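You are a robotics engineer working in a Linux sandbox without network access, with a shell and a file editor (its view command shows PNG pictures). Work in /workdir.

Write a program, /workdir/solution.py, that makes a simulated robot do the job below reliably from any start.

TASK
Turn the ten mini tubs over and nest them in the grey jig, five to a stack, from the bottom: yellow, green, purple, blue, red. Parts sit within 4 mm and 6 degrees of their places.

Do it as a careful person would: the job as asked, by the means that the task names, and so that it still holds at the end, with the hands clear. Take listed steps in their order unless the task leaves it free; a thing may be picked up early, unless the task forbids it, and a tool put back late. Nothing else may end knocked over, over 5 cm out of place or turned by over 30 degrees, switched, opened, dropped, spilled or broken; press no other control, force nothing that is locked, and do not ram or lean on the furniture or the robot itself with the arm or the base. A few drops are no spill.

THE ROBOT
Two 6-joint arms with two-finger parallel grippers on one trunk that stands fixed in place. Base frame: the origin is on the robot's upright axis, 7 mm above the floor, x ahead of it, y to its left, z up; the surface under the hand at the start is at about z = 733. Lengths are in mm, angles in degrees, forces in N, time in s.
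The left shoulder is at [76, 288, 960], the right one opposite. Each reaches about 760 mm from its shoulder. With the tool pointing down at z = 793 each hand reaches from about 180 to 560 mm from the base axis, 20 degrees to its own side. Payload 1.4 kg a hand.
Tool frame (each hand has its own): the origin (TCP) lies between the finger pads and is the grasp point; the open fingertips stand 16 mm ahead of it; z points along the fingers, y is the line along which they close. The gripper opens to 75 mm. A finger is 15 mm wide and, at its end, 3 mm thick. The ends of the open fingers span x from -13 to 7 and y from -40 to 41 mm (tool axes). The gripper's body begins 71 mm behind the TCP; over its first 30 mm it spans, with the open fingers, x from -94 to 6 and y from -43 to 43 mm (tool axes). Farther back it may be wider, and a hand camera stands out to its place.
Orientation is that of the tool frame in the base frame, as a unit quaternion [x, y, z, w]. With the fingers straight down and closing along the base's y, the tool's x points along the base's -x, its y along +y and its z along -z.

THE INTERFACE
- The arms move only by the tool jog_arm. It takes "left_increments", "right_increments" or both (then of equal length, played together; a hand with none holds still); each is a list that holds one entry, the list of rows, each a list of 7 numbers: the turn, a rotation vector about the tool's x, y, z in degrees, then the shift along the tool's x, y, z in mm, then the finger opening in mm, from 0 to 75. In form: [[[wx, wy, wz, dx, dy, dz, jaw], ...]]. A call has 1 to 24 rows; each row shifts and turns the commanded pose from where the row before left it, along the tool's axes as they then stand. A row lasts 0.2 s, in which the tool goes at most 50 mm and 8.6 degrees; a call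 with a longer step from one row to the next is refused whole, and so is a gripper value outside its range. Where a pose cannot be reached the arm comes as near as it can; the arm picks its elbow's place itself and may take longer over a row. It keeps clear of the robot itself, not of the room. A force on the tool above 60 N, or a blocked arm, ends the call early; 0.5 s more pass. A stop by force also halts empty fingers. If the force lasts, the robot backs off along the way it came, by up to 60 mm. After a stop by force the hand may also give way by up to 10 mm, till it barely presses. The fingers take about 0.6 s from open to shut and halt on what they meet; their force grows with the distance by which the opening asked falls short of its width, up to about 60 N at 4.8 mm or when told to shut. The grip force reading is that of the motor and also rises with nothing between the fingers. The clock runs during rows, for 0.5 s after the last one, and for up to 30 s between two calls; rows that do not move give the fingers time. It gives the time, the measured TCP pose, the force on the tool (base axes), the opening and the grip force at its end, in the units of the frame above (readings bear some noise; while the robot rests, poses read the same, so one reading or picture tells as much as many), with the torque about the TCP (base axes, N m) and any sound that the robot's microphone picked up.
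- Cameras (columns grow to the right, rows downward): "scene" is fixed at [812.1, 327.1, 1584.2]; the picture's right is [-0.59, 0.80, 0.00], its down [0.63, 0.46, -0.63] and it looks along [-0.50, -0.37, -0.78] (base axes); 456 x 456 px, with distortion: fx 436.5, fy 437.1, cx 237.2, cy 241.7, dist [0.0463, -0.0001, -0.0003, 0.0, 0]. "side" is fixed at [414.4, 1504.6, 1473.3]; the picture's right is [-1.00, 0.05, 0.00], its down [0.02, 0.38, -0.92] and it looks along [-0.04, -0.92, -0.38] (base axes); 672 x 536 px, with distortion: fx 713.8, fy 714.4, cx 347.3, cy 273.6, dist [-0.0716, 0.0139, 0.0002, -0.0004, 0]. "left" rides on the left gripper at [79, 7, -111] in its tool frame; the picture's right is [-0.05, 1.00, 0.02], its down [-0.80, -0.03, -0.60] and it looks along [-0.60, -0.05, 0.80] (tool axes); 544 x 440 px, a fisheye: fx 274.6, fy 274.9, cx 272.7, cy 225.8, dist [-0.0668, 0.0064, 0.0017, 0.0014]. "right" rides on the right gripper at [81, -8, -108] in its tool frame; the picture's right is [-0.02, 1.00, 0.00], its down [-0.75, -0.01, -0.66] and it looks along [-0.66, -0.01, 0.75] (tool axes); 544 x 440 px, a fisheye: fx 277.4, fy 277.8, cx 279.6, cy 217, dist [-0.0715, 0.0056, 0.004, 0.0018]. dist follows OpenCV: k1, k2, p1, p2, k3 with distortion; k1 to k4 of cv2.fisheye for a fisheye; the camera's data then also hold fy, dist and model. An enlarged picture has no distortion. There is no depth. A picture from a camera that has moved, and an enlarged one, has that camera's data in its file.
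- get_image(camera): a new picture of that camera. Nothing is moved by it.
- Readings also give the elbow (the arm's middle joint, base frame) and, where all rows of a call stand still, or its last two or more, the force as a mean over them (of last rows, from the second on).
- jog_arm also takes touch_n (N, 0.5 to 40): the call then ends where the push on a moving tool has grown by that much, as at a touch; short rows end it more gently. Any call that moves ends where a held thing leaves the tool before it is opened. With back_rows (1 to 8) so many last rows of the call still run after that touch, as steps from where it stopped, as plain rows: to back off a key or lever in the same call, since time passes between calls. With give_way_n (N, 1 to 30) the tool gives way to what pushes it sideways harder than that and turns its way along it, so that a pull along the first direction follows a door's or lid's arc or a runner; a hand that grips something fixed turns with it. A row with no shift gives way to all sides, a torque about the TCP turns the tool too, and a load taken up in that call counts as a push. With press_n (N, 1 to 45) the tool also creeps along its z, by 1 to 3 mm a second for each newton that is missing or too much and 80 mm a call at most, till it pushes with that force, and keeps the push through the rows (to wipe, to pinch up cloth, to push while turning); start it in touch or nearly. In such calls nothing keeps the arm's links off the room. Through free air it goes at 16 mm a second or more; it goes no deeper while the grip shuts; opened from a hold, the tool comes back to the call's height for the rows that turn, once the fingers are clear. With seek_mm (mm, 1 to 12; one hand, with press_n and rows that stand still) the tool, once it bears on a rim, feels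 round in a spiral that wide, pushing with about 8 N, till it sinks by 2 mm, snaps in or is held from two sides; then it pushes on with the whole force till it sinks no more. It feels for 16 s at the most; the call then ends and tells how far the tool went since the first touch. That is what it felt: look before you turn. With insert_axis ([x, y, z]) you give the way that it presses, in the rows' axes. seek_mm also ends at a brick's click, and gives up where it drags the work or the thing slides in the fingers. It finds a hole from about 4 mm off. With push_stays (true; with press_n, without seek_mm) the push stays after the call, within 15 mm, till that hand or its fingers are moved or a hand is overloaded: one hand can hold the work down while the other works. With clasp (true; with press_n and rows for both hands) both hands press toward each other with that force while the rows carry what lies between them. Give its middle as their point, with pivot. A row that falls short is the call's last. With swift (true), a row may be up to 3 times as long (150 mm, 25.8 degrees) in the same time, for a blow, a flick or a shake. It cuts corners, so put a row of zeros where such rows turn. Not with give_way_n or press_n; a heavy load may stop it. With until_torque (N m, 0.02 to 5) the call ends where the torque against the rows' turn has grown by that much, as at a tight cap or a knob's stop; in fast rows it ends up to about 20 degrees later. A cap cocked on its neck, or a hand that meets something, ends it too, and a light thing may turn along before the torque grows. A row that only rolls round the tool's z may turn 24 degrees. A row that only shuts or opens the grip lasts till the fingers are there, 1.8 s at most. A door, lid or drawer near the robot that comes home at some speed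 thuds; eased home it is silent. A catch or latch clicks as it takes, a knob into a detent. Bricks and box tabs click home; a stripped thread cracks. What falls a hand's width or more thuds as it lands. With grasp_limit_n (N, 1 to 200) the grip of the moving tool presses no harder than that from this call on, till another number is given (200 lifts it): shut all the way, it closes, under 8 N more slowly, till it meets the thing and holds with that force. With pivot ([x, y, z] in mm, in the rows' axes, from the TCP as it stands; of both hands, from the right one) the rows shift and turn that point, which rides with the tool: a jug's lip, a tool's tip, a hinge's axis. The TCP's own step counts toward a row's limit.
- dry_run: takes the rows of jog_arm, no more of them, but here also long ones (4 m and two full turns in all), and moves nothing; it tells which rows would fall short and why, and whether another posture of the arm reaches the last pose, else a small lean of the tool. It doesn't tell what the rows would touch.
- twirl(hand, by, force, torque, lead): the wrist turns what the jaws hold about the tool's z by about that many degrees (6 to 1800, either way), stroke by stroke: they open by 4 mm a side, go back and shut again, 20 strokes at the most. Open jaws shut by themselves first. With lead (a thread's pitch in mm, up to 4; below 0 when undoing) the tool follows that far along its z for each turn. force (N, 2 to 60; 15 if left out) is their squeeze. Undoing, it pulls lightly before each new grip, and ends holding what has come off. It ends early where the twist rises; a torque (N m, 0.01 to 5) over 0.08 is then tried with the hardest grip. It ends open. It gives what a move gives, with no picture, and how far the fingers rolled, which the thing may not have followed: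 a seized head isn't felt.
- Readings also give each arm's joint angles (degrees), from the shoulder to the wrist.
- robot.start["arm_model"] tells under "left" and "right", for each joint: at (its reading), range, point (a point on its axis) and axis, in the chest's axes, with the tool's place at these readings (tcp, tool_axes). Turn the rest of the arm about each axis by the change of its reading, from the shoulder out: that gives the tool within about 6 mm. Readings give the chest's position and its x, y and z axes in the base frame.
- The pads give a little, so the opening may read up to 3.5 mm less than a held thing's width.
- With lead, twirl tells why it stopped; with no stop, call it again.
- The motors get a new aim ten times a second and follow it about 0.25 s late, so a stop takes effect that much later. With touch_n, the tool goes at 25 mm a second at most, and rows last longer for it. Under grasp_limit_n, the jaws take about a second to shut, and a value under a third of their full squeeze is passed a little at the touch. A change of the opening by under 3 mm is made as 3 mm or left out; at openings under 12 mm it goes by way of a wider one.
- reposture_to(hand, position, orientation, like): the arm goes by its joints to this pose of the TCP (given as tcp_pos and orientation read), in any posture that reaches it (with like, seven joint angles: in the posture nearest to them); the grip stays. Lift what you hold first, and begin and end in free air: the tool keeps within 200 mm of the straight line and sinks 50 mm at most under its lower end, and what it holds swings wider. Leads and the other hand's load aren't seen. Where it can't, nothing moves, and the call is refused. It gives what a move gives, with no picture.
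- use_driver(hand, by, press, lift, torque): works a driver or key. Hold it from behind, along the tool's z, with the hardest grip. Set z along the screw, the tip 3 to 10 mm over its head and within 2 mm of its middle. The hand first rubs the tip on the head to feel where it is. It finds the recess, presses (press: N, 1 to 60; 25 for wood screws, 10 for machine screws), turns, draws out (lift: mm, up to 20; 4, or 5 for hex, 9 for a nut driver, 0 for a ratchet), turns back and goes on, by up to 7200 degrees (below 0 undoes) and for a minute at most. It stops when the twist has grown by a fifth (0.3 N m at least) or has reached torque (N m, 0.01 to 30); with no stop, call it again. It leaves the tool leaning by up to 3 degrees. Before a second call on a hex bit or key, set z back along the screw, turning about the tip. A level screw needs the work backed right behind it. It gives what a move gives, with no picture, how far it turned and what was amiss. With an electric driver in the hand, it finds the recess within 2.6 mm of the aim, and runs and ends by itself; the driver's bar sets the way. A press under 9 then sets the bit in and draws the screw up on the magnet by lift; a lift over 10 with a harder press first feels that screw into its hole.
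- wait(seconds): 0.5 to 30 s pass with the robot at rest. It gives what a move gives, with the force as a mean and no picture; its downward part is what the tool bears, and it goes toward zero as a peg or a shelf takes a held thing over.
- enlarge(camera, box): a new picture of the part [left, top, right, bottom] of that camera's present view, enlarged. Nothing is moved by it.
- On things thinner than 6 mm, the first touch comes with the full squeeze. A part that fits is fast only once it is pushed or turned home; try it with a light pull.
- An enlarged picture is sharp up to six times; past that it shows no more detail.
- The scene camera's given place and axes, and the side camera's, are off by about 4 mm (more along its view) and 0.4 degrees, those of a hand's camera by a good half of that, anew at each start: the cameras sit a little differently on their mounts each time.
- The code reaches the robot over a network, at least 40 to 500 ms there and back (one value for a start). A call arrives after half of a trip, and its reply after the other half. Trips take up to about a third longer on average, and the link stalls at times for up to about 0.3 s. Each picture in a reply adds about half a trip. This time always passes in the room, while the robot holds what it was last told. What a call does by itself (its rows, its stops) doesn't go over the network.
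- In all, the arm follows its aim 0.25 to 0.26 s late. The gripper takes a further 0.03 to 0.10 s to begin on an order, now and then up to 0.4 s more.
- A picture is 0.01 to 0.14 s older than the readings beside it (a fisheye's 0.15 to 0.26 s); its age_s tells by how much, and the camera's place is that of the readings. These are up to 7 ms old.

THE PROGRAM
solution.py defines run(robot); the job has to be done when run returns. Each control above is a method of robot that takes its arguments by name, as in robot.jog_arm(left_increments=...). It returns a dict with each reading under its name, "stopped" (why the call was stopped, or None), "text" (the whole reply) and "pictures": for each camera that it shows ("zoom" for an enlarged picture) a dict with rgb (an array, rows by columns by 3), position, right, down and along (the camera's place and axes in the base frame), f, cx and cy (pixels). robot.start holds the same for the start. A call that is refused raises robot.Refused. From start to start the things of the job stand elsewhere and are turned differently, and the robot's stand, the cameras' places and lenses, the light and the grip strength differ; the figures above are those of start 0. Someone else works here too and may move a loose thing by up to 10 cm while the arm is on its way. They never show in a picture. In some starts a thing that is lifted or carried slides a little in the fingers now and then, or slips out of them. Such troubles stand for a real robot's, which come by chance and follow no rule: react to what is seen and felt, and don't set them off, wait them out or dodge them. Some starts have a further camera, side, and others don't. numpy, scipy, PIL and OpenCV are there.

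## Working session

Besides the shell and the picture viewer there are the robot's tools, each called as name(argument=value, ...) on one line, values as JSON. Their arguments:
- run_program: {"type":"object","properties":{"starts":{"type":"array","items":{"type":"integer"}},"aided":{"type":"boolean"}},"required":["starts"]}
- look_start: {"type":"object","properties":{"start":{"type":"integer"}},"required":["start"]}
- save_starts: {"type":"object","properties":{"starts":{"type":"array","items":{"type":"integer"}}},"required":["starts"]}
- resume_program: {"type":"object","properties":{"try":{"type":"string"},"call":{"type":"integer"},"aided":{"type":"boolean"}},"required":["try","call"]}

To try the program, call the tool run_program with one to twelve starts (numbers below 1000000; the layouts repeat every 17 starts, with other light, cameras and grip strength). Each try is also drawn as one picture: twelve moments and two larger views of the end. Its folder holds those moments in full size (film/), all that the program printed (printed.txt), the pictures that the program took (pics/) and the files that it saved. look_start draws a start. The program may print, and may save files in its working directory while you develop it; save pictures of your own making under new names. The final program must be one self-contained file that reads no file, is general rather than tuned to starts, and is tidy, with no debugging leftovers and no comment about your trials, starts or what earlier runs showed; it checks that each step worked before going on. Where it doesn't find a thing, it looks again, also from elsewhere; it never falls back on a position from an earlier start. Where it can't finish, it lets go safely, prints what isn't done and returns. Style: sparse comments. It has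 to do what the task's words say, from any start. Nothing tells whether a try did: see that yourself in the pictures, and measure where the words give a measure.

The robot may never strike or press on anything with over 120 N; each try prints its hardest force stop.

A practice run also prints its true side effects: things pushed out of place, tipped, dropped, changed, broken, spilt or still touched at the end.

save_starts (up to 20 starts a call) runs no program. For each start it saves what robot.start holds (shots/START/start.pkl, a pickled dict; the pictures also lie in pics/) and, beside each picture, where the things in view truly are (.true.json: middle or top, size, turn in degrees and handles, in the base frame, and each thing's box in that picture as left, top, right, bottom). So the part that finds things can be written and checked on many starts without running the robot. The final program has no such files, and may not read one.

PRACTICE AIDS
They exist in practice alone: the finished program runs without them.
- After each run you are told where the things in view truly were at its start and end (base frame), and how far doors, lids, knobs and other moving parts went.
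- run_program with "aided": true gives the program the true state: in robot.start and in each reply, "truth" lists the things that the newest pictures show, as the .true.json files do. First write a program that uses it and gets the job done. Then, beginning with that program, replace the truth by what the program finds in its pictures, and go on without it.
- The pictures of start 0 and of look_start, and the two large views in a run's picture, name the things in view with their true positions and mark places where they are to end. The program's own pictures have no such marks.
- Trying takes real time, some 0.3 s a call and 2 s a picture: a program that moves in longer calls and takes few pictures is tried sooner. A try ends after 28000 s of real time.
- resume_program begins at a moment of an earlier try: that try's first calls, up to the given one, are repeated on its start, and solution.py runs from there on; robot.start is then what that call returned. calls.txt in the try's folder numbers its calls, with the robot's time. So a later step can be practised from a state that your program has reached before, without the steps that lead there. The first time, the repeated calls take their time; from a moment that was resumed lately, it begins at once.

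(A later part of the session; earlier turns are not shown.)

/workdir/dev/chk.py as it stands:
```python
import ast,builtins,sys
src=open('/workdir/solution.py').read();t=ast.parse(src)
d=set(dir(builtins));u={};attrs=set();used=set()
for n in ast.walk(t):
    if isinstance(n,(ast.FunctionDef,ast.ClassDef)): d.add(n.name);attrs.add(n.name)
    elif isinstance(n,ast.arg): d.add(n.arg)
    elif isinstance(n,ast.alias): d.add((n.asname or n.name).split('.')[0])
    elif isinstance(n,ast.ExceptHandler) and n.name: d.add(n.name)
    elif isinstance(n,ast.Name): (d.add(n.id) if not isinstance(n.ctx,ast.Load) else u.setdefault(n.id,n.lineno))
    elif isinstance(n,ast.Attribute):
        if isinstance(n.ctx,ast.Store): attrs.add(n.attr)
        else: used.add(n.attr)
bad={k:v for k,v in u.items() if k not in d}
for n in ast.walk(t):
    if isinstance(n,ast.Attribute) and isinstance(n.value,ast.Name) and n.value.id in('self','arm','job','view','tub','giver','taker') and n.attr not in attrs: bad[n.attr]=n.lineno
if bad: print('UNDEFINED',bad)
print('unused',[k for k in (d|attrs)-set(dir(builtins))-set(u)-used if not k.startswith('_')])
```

View /workdir/runs/026_start205/film.png

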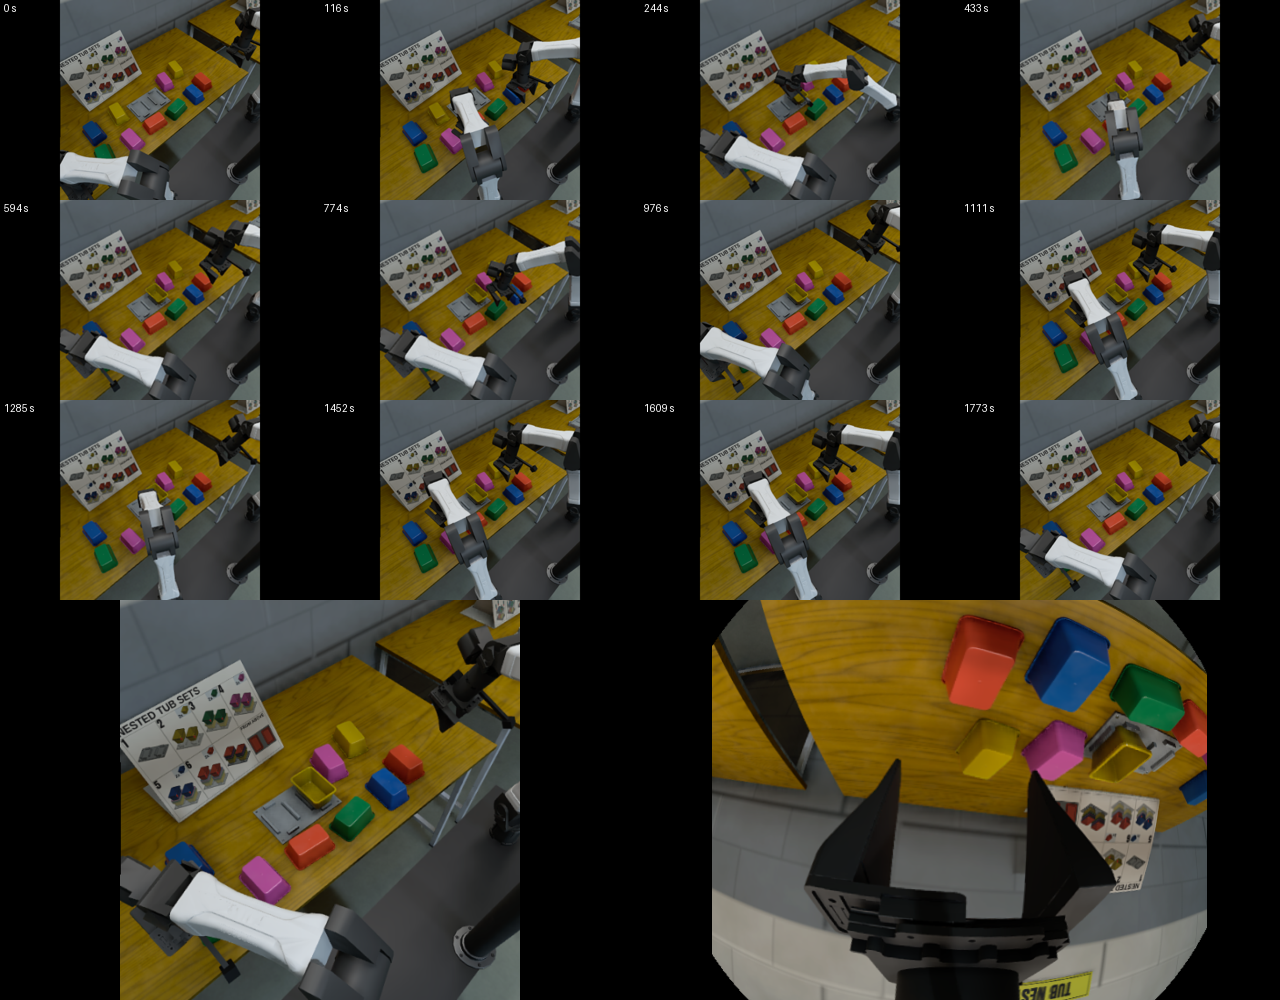

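View /workdir/runs/026_start213/film.png

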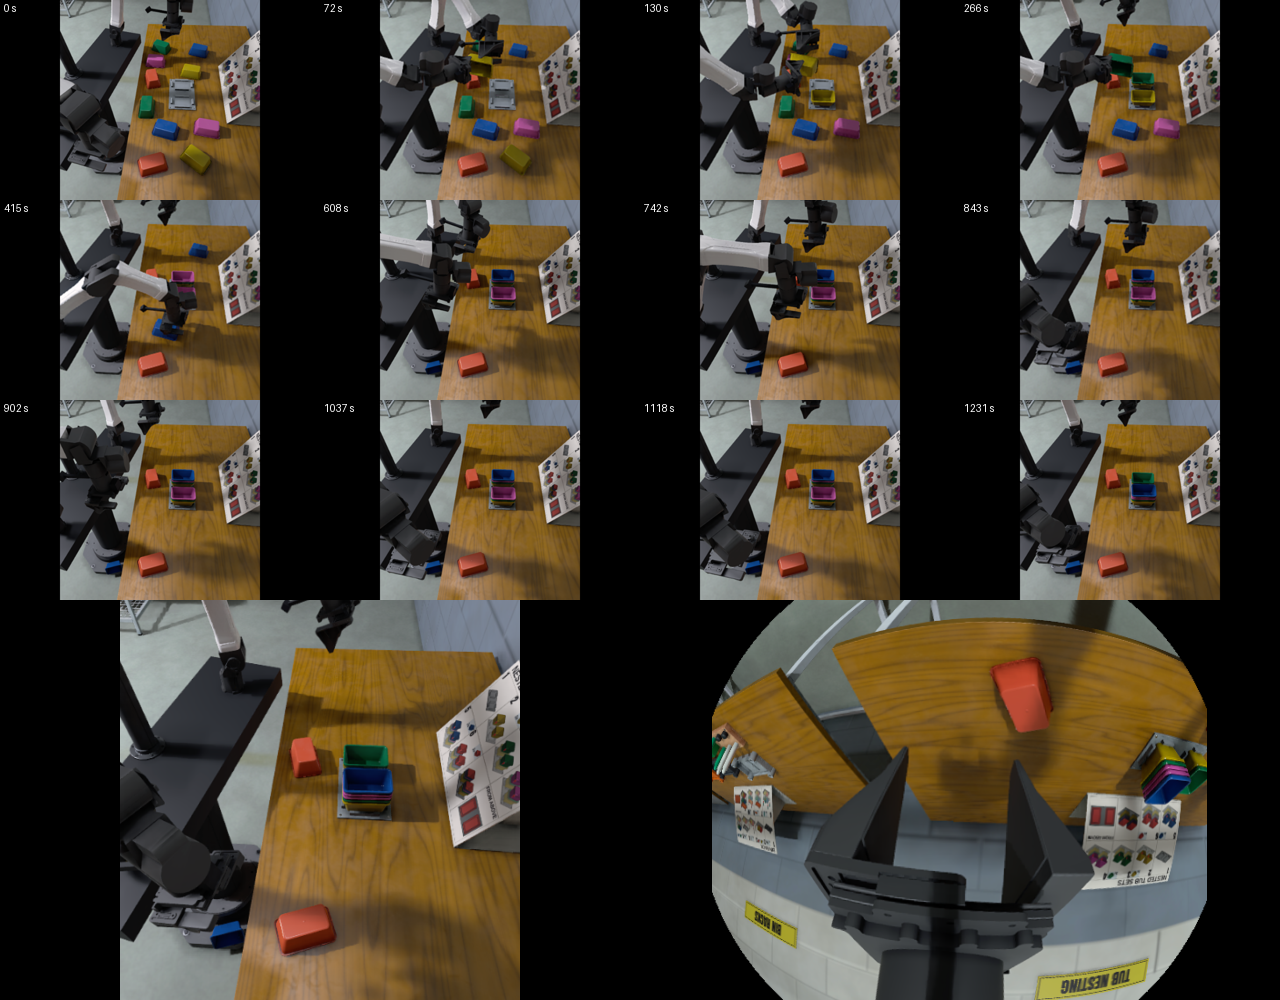

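```bash
cd /workdir/runs && awk '$2>400 && $2<480' 026_start213/calls.txt | cut -c1-200 | tr '\n' ';'; echo; ls 026_start213/pics | grep png | tr '\n' ' ' | cut -c1-1800; echo; cat 026_start213/pics/006_right.json; cat /workdir/dev/mont.py; grep -v -E "s (jog_arm|get_image)$" 026*/calls.txt | head -40
```

```text
181 400.2 s jog_arm;182 401.7 s jog_arm;183 404.5 s jog_arm;184 404.6 s get_image;185 409.6 s jog_arm;186 409.7 s get_image;187 412.3 s jog_arm;188 412.4 s get_image;189 415.3 s jog_arm;190 417.3 s jog_arm;191 417.4 s get_image;192 419.9 s jog_arm;193 425.0 s jog_arm;194 429.2 s jog_arm;195 429.3 s get_image;196 431.7 s jog_arm;197 431.8 s get_image;198 434.6 s jog_arm;199 437.9 s jog_arm;200 438.0 s get_image;201 439.5 s jog_arm;202 441.4 s jog_arm;203 445.4 s jog_arm;204 450.4 s jog_arm;205 450.6 s get_image;206 454.0 s jog_arm;207 454.1 s get_image;208 457.6 s jog_arm;209 459.2 s jog_arm;210 461.8 s jog_arm;211 461.9 s get_image;212 467.9 s jog_arm;213 468.0 s get_image;214 470.8 s jog_arm;215 470.9 s get_image;216 473.8 s jog_arm;217 475.8 s jog_arm;218 475.9 s get_image;219 478.6 s jog_arm;
000_left.png 000_right.png 000_scene.png 000_side.png 004_scene.png 005_left.png 006_right.png 010_left.png 013_left.png 017_left.png 022_right.png 025_right.png 030_right.png 037_right.png 040_right.png 045_right.png 048_right.png 051_right.png 054_right.png 056_right.png 060_right.png 065_left.png 068_left.png 071_left.png 078_left.png 080_left.png 082_left.png 086_left.png 090_right.png 092_right.png 095_right.png 102_left.png 104_left.png 107_left.png 114_left.png 117_left.png 122_left.png 124_left.png 126_left.png 130_left.png 134_right.png 137_right.png 140_right.png 146_right.png 149_right.png 151_right.png 156_right.png 158_right.png 160_right.png 164_right.png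 168_left.png 171_left.png 174_left.png 180_left.png 182_left.png 186_left.png 188_left.png 191_left.png 194_left.png 198_right.png 201_right.png 204_right.png 209_right.png 214_right.png 218_right.png 220_right.png 222_right.png 226_right.png 230_left.png 232_left.png 236_left.png 241_left.png 243_left.png 248_left.png 250_left.png 252_left.png 255_left.png 260_right.png 262_right.png 265_right.png 285_right.png 287_right.png 291_right.png 302_scene.png 303_left.png 304_right.png 307_scene.png 308_left.png 309_right.png 312_scene.png 313_left.png 314_right.png 317_scene.png 318_left.png 319_right.png 322_right.png 327_scene.png 328_left.png 329_right.png 332_scene.png 333_left.png 334_right.png 337_scene.png 338_left.png 339_right.png 342_scene.png 343_left.png 344_right.png 347_right.png 352_scene.png 353_left.png 354_right.png 357_scene.png 358_left.png 359_right.png 362_scene.png 363_left.png 364_right.png 367_scene.png 368_left.png 369_right.png 372_left.png 374_left.png 383_scene.png 384_left.png 385_right.png 388_scene.png 389_left.png 390_right.png 393_scene.png 394_left.png 395_right.png 398_scene

{"position": [183.0, -244.1, 1127.7], "right": [-0.1038, 0.9935, -0.0469], "down": [0.6134, 0.1012, 0.7833], "along": [0.7829, 0.0526, -0.6199], "f": 273.1, "cx": 273.2, "cy": 224.7, "fy": 273.5, "dist": [-0.0481, 0.001, 0.0016, 0.0012], "model": "fisheye", "age_s": 0.165}import sys
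from PIL import Image
def mont(files,out='/workdir/pics/m.png',cols=3,scale=1.0):
    ims=[(Image.open(x) if isinstance(x,str) else Image.fromarray(x)).convert('RGB') for x in files]
    if scale!=1: ims=[i.resize((int(i.size[0]*scale),int(i.size[1]*scale)),Image.LANCZOS) for i in ims]
    w=max(i.size[0] for i in ims);h=max(i.size[1] for i in ims)
    cols=min(cols,len(ims))
    W=Image.new('RGB',(w*cols,h*((len(ims)+cols-1)//cols)))
    for i,im in enumerate(ims): W.paste(im,(w*(i%cols),h*(i//cols)))
    W.save(out)
if __name__=='__main__':
    mont(sys.argv[3:],cols=int(sys.argv[1]),scale=float(sys.argv[2]))
026_start204/calls.txt:18 54.8 s reposture_to
026_start204/calls.txt:19 55.6 s reposture_to
026_start204/calls.txt:303 780.5 s reposture_to
026_start204/calls.txt:304 781.4 s reposture_to
026_start204/calls.txt:384 975.2 s reposture_to
026_start204/calls.txt:385 976.0 s reposture_to
026_start210/calls.txt:27 87.1 s reposture_to
026_start210/calls.txt:28 88.1 s reposture_to
026_start210/calls.txt:67 193.2 s reposture_to
026_start210/calls.txt:68 194.2 s reposture_to
026_start211/calls.txt:16 57.4 s reposture_to
026_start211/calls.txt:17 58.3 s reposture_to
026_start211/calls.txt:312 749.5 s reposture_to
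026_start211/calls.txt:313 750.4 s reposture_to
026_start213/calls.txt:241 525.2 s reposture_to
026_start213/calls.txt:242 526.1 s reposture_to
026_start213/calls.txt:253 546.2 s reposture_to
026_start213/calls.txt:254 547.0 s reposture_to
026_start214/calls.txt:204 448.4 s reposture_to
026_start214/calls.txt:205 449.2 s reposture_to
```

```bash
cd /workdir/runs && awk '$2>505 && $2<580' 026_start213/calls.txt | cut -c1-200 | tr '\n' ';'; cd 026_start213/pics; for n in 260 262 265 285 287 291; do echo; echo -n "$n "; cut -c1-45 ${n}_right.json; done; rm -f /workdir/pics/m.png; python3 /workdir/dev/mont.py 4 0.78 255_left.png 260_right.png 262_right.png 265_right.png 285_right.png 287_right.png 291_right.png 302_scene.png 303_left.png 304_right.png
```

```text
231 506.1 s jog_arm;232 507.3 s jog_arm;233 513.0 s jog_arm;234 514.8 s jog_arm;235 517.3 s jog_arm;236 518.7 s jog_arm;237 520.1 s jog_arm;238 521.5 s jog_arm;239 523.0 s jog_arm;240 524.4 s jog_arm;241 525.2 s reposture_to;242 526.1 s reposture_to;243 527.9 s jog_arm;244 530.5 s jog_arm;245 533.6 s jog_arm;246 533.7 s get_image;247 536.6 s jog_arm;248 536.7 s get_image;249 539.5 s jog_arm;250 542.5 s jog_arm;251 542.6 s get_image;252 545.4 s jog_arm;253 546.2 s reposture_to;254 547.0 s reposture_to;255 548.3 s jog_arm;256 549.5 s jog_arm;257 550.9 s jog_arm;258 553.1 s jog_arm;259 558.6 s jog_arm;260 559.8 s jog_arm;261 562.6 s jog_arm;262 562.8 s get_image;263 562.9 s get_image;264 563.1 s get_image;
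260 {"position": [242.9, -120.5, 1079.9], "right"

262 {"position": [236.1, -80.6, 1091.6], "right":

265 {"position": [240.1, -48.8, 1095.4], "right":

285 {"position": [421.8, -197.8, 900.1], "right":

287 {"position": [422.8, -196.6, 844.7], "right":

291 {"position": [422.4, -197.5, 810.1], "right":
```

View /workdir/pics/m.png

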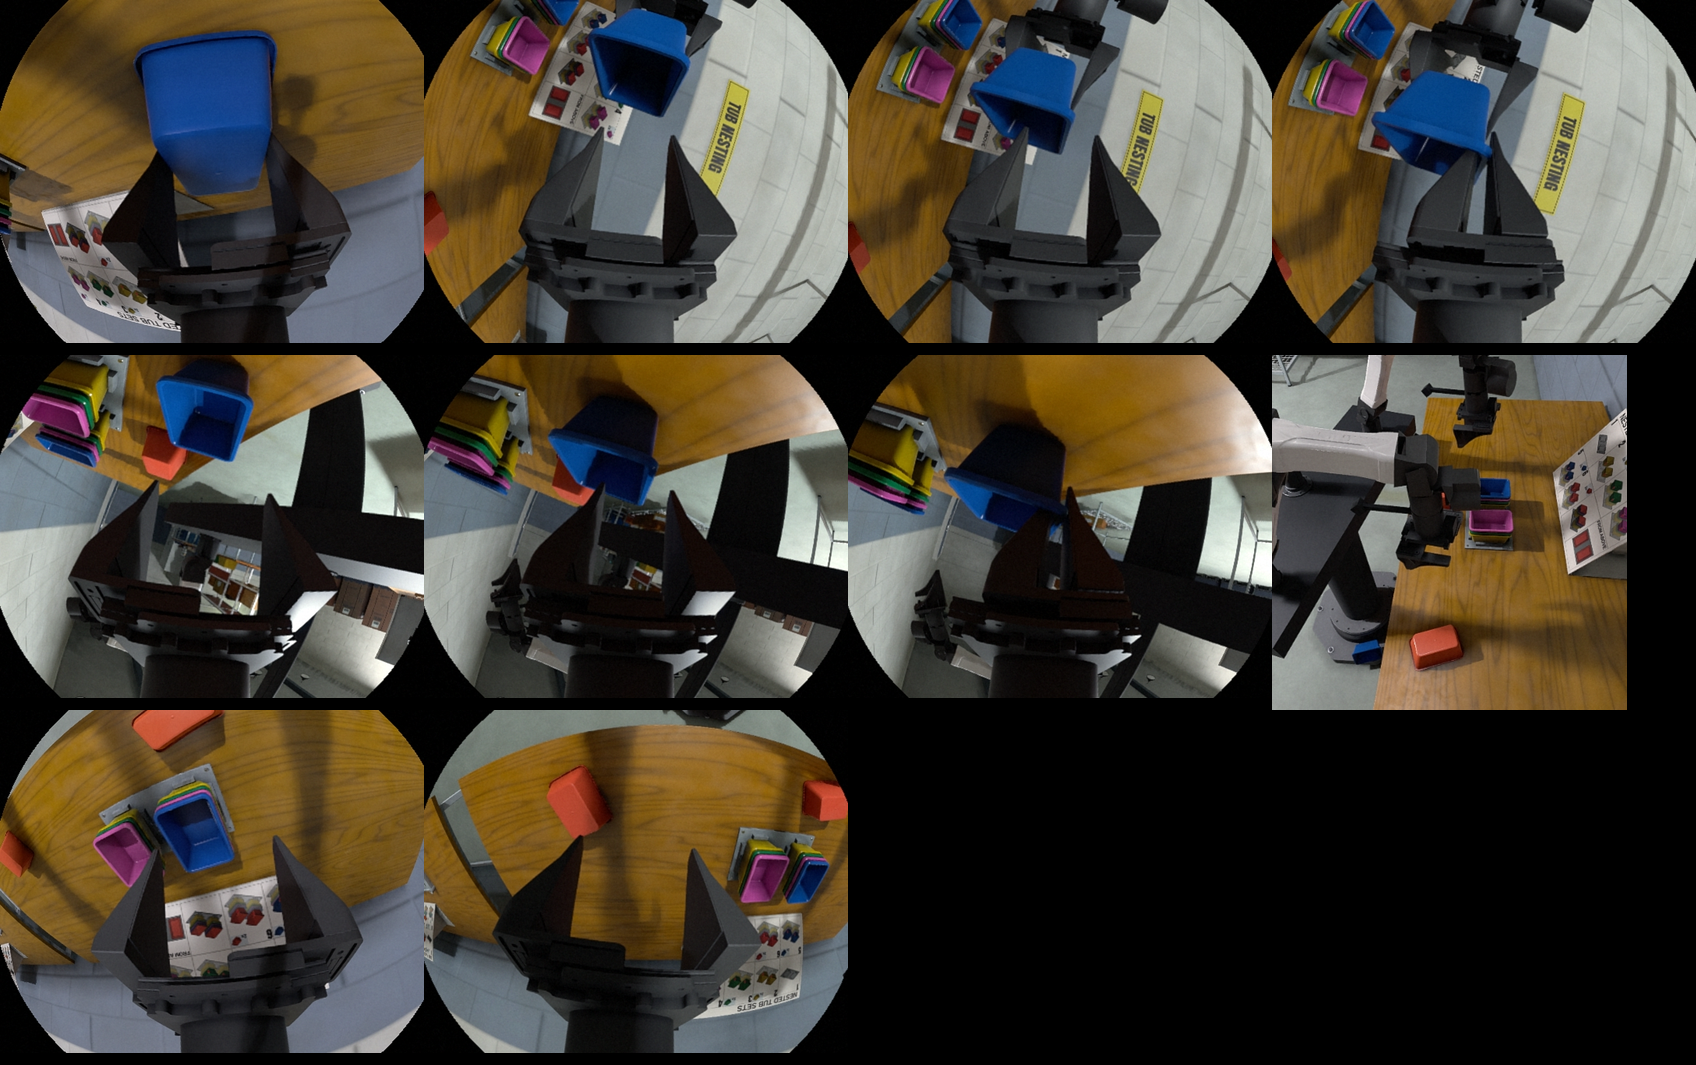

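```bash
cd /workdir/dev; ls; wc -l src/*; cat build.sh; cat src/00_head* src/10_geom* src/20_shape*
```

```text
base0.py
build.sh
chk.py
dp.py
dr.sh
dv.py
e.py
e1.py
e2.py
e3.py
ed.py
fb.py
fk.py
fk2.py
fk3.py
fkA.pkl
fkB.pkl
jb.pkl
jb0.py
jb1.py
jb2.py
jb3.pkl
jb3.py
jb4.py
kin0.py
lg.sh
load.py
mont.py
mot0.py
mv.py
ov.py
q.py
q2.py
rl.py
sl.py
sm.sh
src
src_016
src_018
src_020
src_021
src_023
src_024
src_025
src_026
st1.py
st2.py
st3.py
st4.py
st5.py
t1.py
t10.py
t11.py
t12.py
t13.py
t14.py
t15.py
t16.py
t17.py
t18.py
t19.py
t2.py
t20.py
t21.py
t22.py
t23.py
t24.py
t25.py
t26.py
t27.py
t28.py
t29.py
t3.py
t30.py
t31.py
t32.py
t4.py
t5.py
t6.py
t7.py
t8.py
t9.py
tail.py
v_geom.py
v_shape.py
v_view.py
vw.py
x1.py
x2.py
x3.py
   43 src/00_head.py
   51 src/10_geom.py
   99 src/20_shape.py
  188 src/30_view.py
   50 src/35_find.py
  214 src/40_arm.py
  291 src/45_bench.py
  394 src/50_job.py
 1330 total
#!/bin/bash
cd /workdir/dev
if [ "$1" = final ]; then cat src/*.py | grep -vE '(^\s*|: )note\(' > ../solution.py; else cat src/*.py $2 tail.py > ../solution.py; fi
python3 -m py_compile ../solution.py && wc -l ../solution.py; rm -rf ../__pycache__
python3 chk.py
"""Turn ten mini tubs over and nest them in the jig.

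One hand takes a tub by its base and holds it out; the other takes it by the rim and sets it in the
jig. Each step is guided and checked by fitting models of the tubs and the jig to the pictures.
Poses are 4 x 4 matrices; lengths are in mm and angles in degrees.
"""

from collections import namedtuple
from contextlib import suppress
from copy import copy
from functools import cache, cached_property, reduce
from itertools import cycle, product

import cv2
import numpy as np
from scipy.ndimage import gaussian_filter, gaussian_filter1d, maximum_filter1d
from scipy.optimize import minimize
from scipy.spatial import ConvexHull
from scipy.spatial.transform import Rotation

ORDER = ("yellow", "green", "purple", "blue", "red")
HUES = {"yellow": 128, "green": 208, "purple": -32, "blue": -96, "red": 28}
GREY = None

# Half sizes at scale 1. A tub's frame is at its middle, x along it, z toward its opening.
TUB = np.array([65.0, 43.0, 28.0])
BASE = np.array([50.0, 28.7])
DRAFT = 13.0
PLATE = np.array([75.4, 114.8, 5.5])
POCKET_Y = 63.7
NEST_STEP = 12.0

TIP = 16.0
OPEN = 75.0
BASE_FORCE, RIM_FORCE = 14, 22
JOINTS = [0, 1, 3, 4, 5, 6]
SQUARE = np.array([0.0, 0, 90, 90, 90, 0])  # the posture in which all joint axes lie along the base's
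TRAIL = np.array([0.36, 1.35, 1.1, 1.15, 0.95, 0.8])  # degrees by which friction keeps each joint behind its aim
TABLE_Z = 735.0  # only roughly; the working heights come from the hand cameras or from touch
CARRY_Z = TABLE_Z + 185
PIXEL_OFFSET = 0.5
TRIALS = np.random.default_rng(0).normal(size=(1500, 6))

inv, norm = np.linalg.inv, np.linalg.norm
UP = np.array([0.0, 0.0, 1.0])


def rot(degrees):
    return cv2.Rodrigues(np.radians(np.asarray(degrees, float)))[0]


def rotvec(R):
    return np.degrees(Rotation.from_matrix(R).as_rotvec())


def pose(R=np.eye(3), p=(0, 0, 0)):
    T = np.eye(4)
    T[:3, :3], T[:3, 3] = R, p
    return T


def shift(x=0.0, y=0.0, z=0.0):
    return pose(p=(x, y, z))


def turn(x=0.0, y=0.0, z=0.0):
    return pose(rot([x, y, z]))


def hinge(point, degrees):
    R = rot(degrees)
    return pose(R, point - R @ point)


def apply(T, points):
    return np.asarray(points, float) @ T[:3, :3].T + T[:3, 3]


def unit(v):
    return v / (norm(v, axis=-1, keepdims=True) + 1e-12)


def gap(A, B):
    """Distance in mm and angle in degrees between two poses."""
    return norm(A[:3, 3] - B[:3, 3]), norm(rotvec(A[:3, :3].T @ B[:3, :3]))


def blend(A, B, share):
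    return pose(A[:3, :3] @ rot(share * rotvec(A[:3, :3].T @ B[:3, :3])), A[:3, 3] + share * (B[:3, 3] - A[:3, 3]))


def alike(T, other):
    """A tub looks the same after a half turn; of its two poses, the one nearer to the other."""
    return T if T[:3, 0] @ other[:3, 0] > 0 else T @ turn(z=180)


class Shape:
    """Convex solids, with points along their edges and the two face normals at each point."""

    def __init__(self, solids, lines=(), spacing=4.0):
        self.solids = [np.asarray(v, float) for v in solids]
        faces, edges = [], list(lines)
        for vertices in self.solids:
            hull = ConvexHull(vertices)
            faces.append(np.unique(hull.equations.round(4), axis=0))
            for i, j in ((i, j) for i, row in enumerate(hull.neighbors) for j in row if j > i):
                n1, n2 = hull.equations[i, :3], hull.equations[j, :3]
                if n1 @ n2 < 0.9999:
                    a, b = vertices[np.intersect1d(hull.simplices[i], hull.simplices[j])]
                    edges.append((a, b, n1, n2))
        self.planes = np.array([np.resize(planes, (max(map(len, faces)), 4)) for planes in faces])
        rows = []
        for a, b, n1, n2 in edges:
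            count = max(1, round(norm(b - a) / spacing))
            for t in (np.arange(count) + 0.5) / count:
                rows.append(np.r_[a + t * (b - a), unit(b - a), n1, n2, norm(b - a) / count])
        rows = np.array(rows)
        self.points, self.tangents, self.n1, self.n2 = np.split(rows[:, :12], 4, axis=1)
        self.lengths = rows[:, 12]
        self.crease = (self.n1 * self.n2).sum(1) < 0.75

    def joined(self, other, T):
        """This shape together with another one at pose T in its frame."""
        both, planes = copy(self), [*self.planes, *other.planes @ inv(T)]
        both.planes = np.array([np.resize(faces, (max(map(len, planes)), 4)) for faces in planes])
        both.points = np.r_[self.points, apply(T, other.points)]
        both.tangents = np.r_[self.tangents, other.tangents @ T[:3, :3].T]
        both.n1, both.n2 = np.r_[self.n1, other.n1 @ T[:3, :3].T], np.r_[self.n2, other.n2 @ T[:3, :3].T]
        both.lengths, both.crease = np.r_[self.lengths, other.lengths], np.r_[self.crease, other.crease]
        return both

    def crossed(self, eye, points, end=1.0, margin=-0.3):
        """Which rays from the eye through the points meet a solid before `end` times their length."""
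        rate = self.planes[..., :3] @ (points - eye).T + 1e-9
        t = (margin - self.planes @ np.r_[eye, 1])[..., None] / rate
        enter = np.where(rate < 0, t, 0).max(1, initial=0)
        return (enter < np.where(rate > 0, t, end).min(1, initial=end)).any(0)

    def distance(self, points):
        """Roughly how far the points lie outside the shape."""
        return (self.planes[..., :3] @ points.T + self.planes[..., 3:]).max(1).min(0)

    def facing(self, eye):
        """For each edge point, how many of its two faces are turned to the eye."""
        return sum(np.einsum("nk,nk->n", eye - self.points, normals) > 0 for normals in (self.n1, self.n2))

    def edges_from(self, eye, stride=1):
        """Indices of the edge points that show from the eye."""
        faces = self.facing(eye)
        seen = np.flatnonzero((faces == 1) | (self.crease & (faces == 2)))[::stride]
        return seen[~self.crossed(eye, self.points[seen])]


def ring(a, b, radius, z):
    """Corner points of a rounded rectangle with half sides a and b."""
    points = []
    for k, (sx, sy) in enumerate(((1, 1), (-1, 1), (-1, -1), (1, -1))):
        for t in np.radians(90 * k + np.array([0, 30, 60, 90])):
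            points.append([sx * (a - radius) + radius * np.cos(t), sy * (b - radius) + radius * np.sin(t), z])
    return np.array(points)


def box(x, y, z):
    return np.array([[i, j, k] for i in x for j in y for k in z], float)


@cache
def tub_shape(scale, squeeze=0.0):
    (a, b, h), size = TUB, scale * np.array([1, 1 - squeeze, 1])
    body = np.r_[ring(*BASE, 8.5, -h), ring(a - 5.0, b - 4.4, 7.7, h - 1)]
    rim = np.r_[ring(a, b, 12.5, h - 5.6), ring(a - 1.2, b - 1.2, 11.3, h)]
    mouth = ring(a - 5.7, b - 5.7, 7, h - 0.01) * size
    shape = Shape([body * size, rim * size], [(p, q, UP, UP * 1e-3) for p, q in zip(mouth, np.roll(mouth, -1, 0))])
    shape.crease &= shape.points[:, 2] < (h - 0.005) * scale  # the rim's top is rounded
    return shape


def jig_shape(scale):
    """The jig's frame is in the middle of the plate's top, x along the pockets."""
    a, b, thickness = PLATE
    section = ((0, 0), (4.7, 11.7), (12.2, 11.7), (12.2, 0))
    solids = [box((-a, a), (-b, b), (-thickness, 0))]
    for y, side in product((-POCKET_Y, POCKET_Y), (-1, 1)):
        solids.append([(end, y + side * (29.9 + u), z) for u, z in section for end in (-40.8, 40.8)])
        solids.append([(side * (52.1 + u), y + end, z) for u, z in section for end in (-18.9, 18.9)])
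    return Shape([np.array(s) * scale for s in solids], spacing=6.0)


def finger_shape(opening):
    """Both fingers and the gripper's body, in the tool frame."""
    finger = [(x, y, TIP) for x in (-7, 7) for y in (0, 3)] + [(x, y, -60) for x in (-62, 7) for y in (0, 28)]
    fingers = [[(x, side * (opening / 2 + y), z) for x, y, z in finger] for side in (-1, 1)]
    return Shape(fingers + [box((-94, 7), (-45, 45), (-100, -60))], spacing=20)
```

```bash
cd /workdir/dev; cat src/30_view* src/35_find*
```

```text
class View:
    """A picture with its camera's model and pose, and the known solids that hide parts of it."""

    def __init__(self, camera, reply):
        self.camera, picture = camera, reply["pictures"][camera]
        axes = np.column_stack([picture[k] for k in ("right", "down", "along")])
        self.T = pose(Rotation.from_matrix(axes).as_matrix(), picture["position"])
        self.focal = np.array([picture["f"], picture.get("fy", picture["f"])])
        self.centre = np.array([picture["cx"], picture["cy"]]) - PIXEL_OFFSET
        self.dist = np.array(picture.get("dist", np.zeros(5)), float)
        self.fisheye = picture.get("model") == "fisheye"
        self.rgb = np.asarray(picture["rgb"])
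        self.blockers = []
        r, g, b = cv2.split(cv2.GaussianBlur(self.rgb.astype(np.float32), (0, 0), 0.8))
        total = r + g + b + 40
        u, v = r - (g + b) / 2, 0.866 * (g - b)
        self.chroma = np.hypot(u, v)
        self.saturation = self.chroma / (np.maximum(np.maximum(r, g), b) + 8)
        # The hue circle is stretched from red to yellow, where tubs and wood have to be told apart.
        self.hue = np.interp(np.degrees(np.arctan2(v, u)), (-180, -5, 65, 180), (-120, 0, 160, 240)).astype(np.float32)
        self.light = total - 40
        tint = 18 * np.clip(3 * self.saturation - 0.4, 0, 1) * self.chroma / (self.chroma + 12)
        angle = np.radians(self.hue)
        self.channels = [np.log(total) * 22, u / total * 45, v / total * 45, tint * np.cos(angle), tint * np.sin(angle)]
        lit = np.ones(total.shape, np.uint8)
        if self.fisheye:
            lit[:] = 0
            cv2.fillConvexPoly(lit, cv2.convexHull(cv2.findNonZero((self.light > 30).astype(np.uint8))), 1)
        self.valid = cv2.erode(lit, np.ones((7, 7), np.uint8), borderValue=0).astype(np.float32)

    def project(self, points):
        p = (np.asarray(points, float) - self.T[:3, 3]) @ self.T[:3, :3]
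        k = self.dist
        if self.fisheye:
            r = norm(p[..., :2], axis=-1, keepdims=True) + 1e-9
            t = np.minimum(np.arctan2(r, p[..., 2:]), 1.5)
            xy = p[..., :2] / r * t * (1 + k[0] * t**2 + k[1] * t**4 + k[2] * t**6 + k[3] * t**8)
        else:
            xy = p[..., :2] / np.maximum(p[..., 2:], 1)
            r2 = np.minimum((xy**2).sum(-1, keepdims=True), 1.5)
            xy = xy * (1 + k[0] * r2 + k[1] * r2**2)
        return xy * self.focal + self.centre

    def visible(self, points):
        keep = sample(self.valid, self.project(points)) > 0.99 if len(points) else np.zeros(0, bool)
        for shape, T, margin in self.blockers:
            keep &= ~shape.crossed(apply(inv(T), self.T[:3, 3]), apply(inv(T), points), margin=margin)
        return keep

    def likeness(self, hue):
        """How much each pixel looks like plastic of this hue."""
        if hue is GREY:
            return np.clip((0.36 - self.saturation) / 0.12, 0, 1)
        width = 16 + 200 / (self.chroma + 1)
        return np.exp(-((hue_gap(self.hue, hue) / width) ** 2)) * np.clip((self.saturation - 0.2) / 0.15, 0, 1)

    def paint(self, colour):
        """A map whose mean is large only over a patch of one even hue that may be this colour."""
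        return np.exp(3j * np.radians(self.hue)) * (1 - self.likeness(GREY)) * (hue_gap(self.hue, HUES[colour]) < 45)

    @cached_property
    def edge_maps(self):
        """For twelve directions, how near each pixel is to an edge that runs that way."""
        dy, dx = np.gradient(np.stack(self.channels), axis=(1, 2))
        angles = np.radians(np.arange(12, dtype=np.float32) * 15)
        slopes = [norm(dx * np.cos(a) + dy * np.sin(a), axis=0) for a in angles]
        maps, kernel = [], np.ones((5, 5) if self.fisheye else (3, 3))
        for k in range(12):
            edge = np.maximum(slopes[(k + 6) % 12] - slopes[k], 0) ** 2 * self.valid
            maps.append(cv2.blur(cv2.dilate(edge / (edge + 1.0), kernel), (3, 3)))
        return np.array(maps)


def hue_gap(a, b):
    return np.abs((a - b + 180) % 360 - 180)


def sample(image, pixels):
    pixels = np.asarray(pixels, np.float32)
    flat = pixels.reshape(len(pixels), -1, 2)
    return cv2.remap(image.astype(np.float32, copy=False), flat, None, cv2.INTER_LINEAR).reshape(pixels.shape[:-1])


class Edges:
    """The picture's edges that lie across the edges of a shape at pose T."""

    def __init__(self, view, shape, T, like, reach):
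        eye = apply(inv(T), view.T[:3, 3])
        seen = shape.edges_from(eye)
        whole = shape.lengths[seen].sum() + 1e-9
        seen = seen[view.visible(apply(T, shape.points[seen]))]
        self.cover = shape.lengths[seen].sum() / whole
        self.count = len(seen)
        if self.count < 12:
            return
        local = shape.points[seen]
        outline = (shape.facing(eye)[seen] == 1) & ~shape.crossed(eye, local, np.inf)
        points = apply(T, local)
        pixels = view.project(points)
        flow = np.stack([view.project(points + 0.1 * axis) - pixels for axis in T[:3, :3].T], 1) / 0.1
        along = np.einsum("nk,nkj->nj", shape.tangents[seen], flow)
        self.weight = np.minimum(norm(along, axis=1) * shape.lengths[seen] / 5, 1)
        along = unit(along)
        across = along[:, ::-1] * [1, -1]
        slope = np.einsum("nkj,nj->nk", flow, across)
        outward = np.where((slope * (shape.n1 + shape.n2)[seen]).sum(1, keepdims=True) < 0, -1, 1)
        across, slope = across * outward, slope * outward
        self.jacobian = np.c_[slope, np.radians(np.cross(local, slope))]
        self.fine = np.hypot(0.6, 0.35 * np.median(norm(slope, axis=1)))
        self.radius = int(np.clip(np.percentile(norm(self.jacobian * reach, axis=1), 80), 4 * self.fine, 90))
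        steps = np.arange(-self.radius - 3, self.radius + 4)
        grid = pixels[:, None] + steps[:, None] * across[:, None]
        wide = [(grid + offset * along[:, None]).astype(np.float32) for offset in (-1.5, 0, 1.5)]
        profiles = np.stack([sum(sample(image, line) for line in wide) / 3 for image in [like, *view.channels]])
        change = norm(profiles[1:, :, 2:] - profiles[1:, :, :-2], axis=0)
        before, here, after = change[:, 1:-3], change[:, 2:-2], change[:, 3:-1]
        peak = (here > before) & (here >= after) & (sample(view.valid, grid)[:, 3:-3] > 0.99)
        self.offsets = steps[3:-3] + peak * 0.5 * (before - after) / np.minimum(before - 2 * here + after, -1e-6)
        self.strength = peak * here**3 / (here**3 + 2.5**3)
        inside, outside = profiles[0, :, :-6], profiles[0, :, 6:]
        self.quality = self.strength * np.where(
            outline[:, None],
            (0.25 + 0.75 * inside) * (0.4 + 0.6 * np.clip(1.5 * (inside - outside), 0, 1)),
            0.15 + 0.55 * np.maximum(inside, outside),
        )

    def nearness(self, step, sigma):
        return np.exp(-0.5 * ((self.offsets - (self.jacobian @ step)[:, None]) / sigma) ** 2)

    def support(self, values):
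        near = self.nearness(np.zeros(6), 1.3 * self.fine)
        return self.weight @ (values * near).max(1) / self.weight.sum()

    def guesses(self, spread, count):
        """The best few of many trial steps, each unlike the others."""
        trials = TRIALS * spread
        blur = max(1.0, self.radius / 12)
        field = gaussian_filter1d(maximum_filter1d(self.quality, 2 * int(blur) + 1, axis=1), blur, axis=1)
        moves = trials @ self.jacobian.T
        columns = np.clip(moves.round().astype(int) + self.radius, 0, 2 * self.radius)
        scores = field[np.arange(self.count), columns] @ self.weight
        chosen = []
        for _ in range(count):
            best = scores.argmax()
            chosen.append(trials[best])
            scores[np.abs(moves - moves[best]).mean(1) < 1.5 * blur] = -1
        return chosen

    def solve(self, drift, spread, sigmas):
        """The pose step that best lays the shape's edges on the picture's."""
        step, prior = np.zeros(6), 1 / spread**2
        for sigma in sigmas:
            pull = self.quality * self.nearness(step, sigma)
            total = pull.sum(1)
            aim = (pull * self.offsets).sum(1) / (total + 1e-9)
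            weighted = self.jacobian.T * (self.weight * total / (total + 0.25) / (2 * sigma**2))
            step = np.linalg.solve(weighted @ self.jacobian + np.diag(prior), weighted @ aim - prior * drift)
        return step


Fit = namedtuple("Fit", "T score edges cover")


def fit(view, shape, start, spread, hues, guesses=4):
    """Pose of a shape near `start`; spread gives its doubt along and about its own axes."""
    spread = np.maximum(np.array(spread, float), 0.01)
    like = np.max([view.likeness(hue) for hue in hues], 0).astype(np.float32)
    best = Fit(start, 0.0, 0.0, 0.0)
    first = Edges(view, shape, start, like, 2.2 * spread)
    if first.count < 12:
        return best
    for step in first.guesses(spread, guesses) + [np.zeros(6)]:
        T = start
        for share in (0.8, 0.4, 0.15, 0.0, 0.0):
            T = T @ pose(rot(step[3:]), step[:3])
            edges = Edges(view, shape, T, like, share * spread)
            if edges.count < 12:
                break
            moved = inv(start) @ T
            drift = np.r_[moved[:3, 3], rotvec(moved[:3, :3])]
            step = edges.solve(drift, spread, np.geomspace(edges.radius / 2.5, max(edges.radius / 8, edges.fine), 6))
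        else:
            score = edges.support(edges.quality) * np.exp(-0.004 * ((drift / spread) ** 2).sum())
            if score > best.score:
                best = Fit(T, score, edges.support(edges.strength), edges.cover)
    return best


def search(view, shape, stances, area, paint, count):
    """Likely poses of a shape that rests in one of these stances within area (x0, x1, y0, y1)."""
    cell, (height, width) = 72, paint.shape
    slides = np.array(list(product(np.arange(-cell / 2, cell / 2, 4), repeat=2)))

    def indices(pixels):
        moved = np.tensordot(np.c_[np.ones(len(slides)), slides], pixels, 1)
        columns, rows = (moved + 0.5).astype(np.int32).transpose(1, 0, 2)
        return rows.clip(0, height - 1) * width + columns.clip(0, width - 1)

    found = []
    for x, y in product(np.arange(area[0] + cell / 2, area[1], cell), np.arange(area[2] + cell / 2, area[3], cell)):
        middles = np.c_[slides + (x, y), np.full(len(slides), stances[0][2, 3])]
        if sample(np.abs(paint), view.project(middles)).mean() < 0.1:
            continue
        for stance in stances:
            T = shift(x, y) @ stance
            seen = shape.edges_from(apply(inv(T), view.T[:3, 3]), 3)
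            points = apply(T, shape.points[seen])
            pixels, *flow = view.project(points + np.eye(3, k=-1)[:, None])
            along = view.project(points + shape.tangents[seen] @ T[:3, :3].T) - pixels
            bins = np.round(np.degrees(np.arctan2(along[:, 1], along[:, 0])) / 15).astype(np.int32) % 12
            outline = np.array([pixels, *(flow - pixels)]).transpose(0, 2, 1)
            inner = 0.7 * outline[..., ::3] + 0.3 * outline.mean(2, keepdims=True)
            weight = norm(along, axis=1)
            scores = view.edge_maps.take(bins * paint.size + indices(outline)) @ weight / weight.sum()
            scores *= np.abs(paint.take(indices(inner)).mean(1)) ** 3
            found.append((scores.max(), shift(*slides[scores.argmax()]) @ T))
    chosen = []
    for _, T in sorted(found, key=lambda item: -item[0]):
        if all(max(gap(alike(T, other), other)) > 30 for other in chosen):
            chosen.append(T)
            if len(chosen) == count:
                break
    return chosen


def inner_hue(view, shape, T):
    """The hue just within the edges of a shape at T."""
    points = apply(T, shape.points[shape.edges_from(apply(inv(T), view.T[:3, 3]))])
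    pixels = view.project(points[view.visible(points)])
    columns, rows = (pixels + 3 * unit(view.project(T[:3, 3]) - pixels)).round().astype(int).T
    hues = view.hue[rows, columns][view.saturation[rows, columns] > 0.3]
    return np.median(hues) if len(hues) > 8 else None


def colour_of(hue):
    return min(HUES, key=lambda name: hue_gap(hue, HUES[name]))
```

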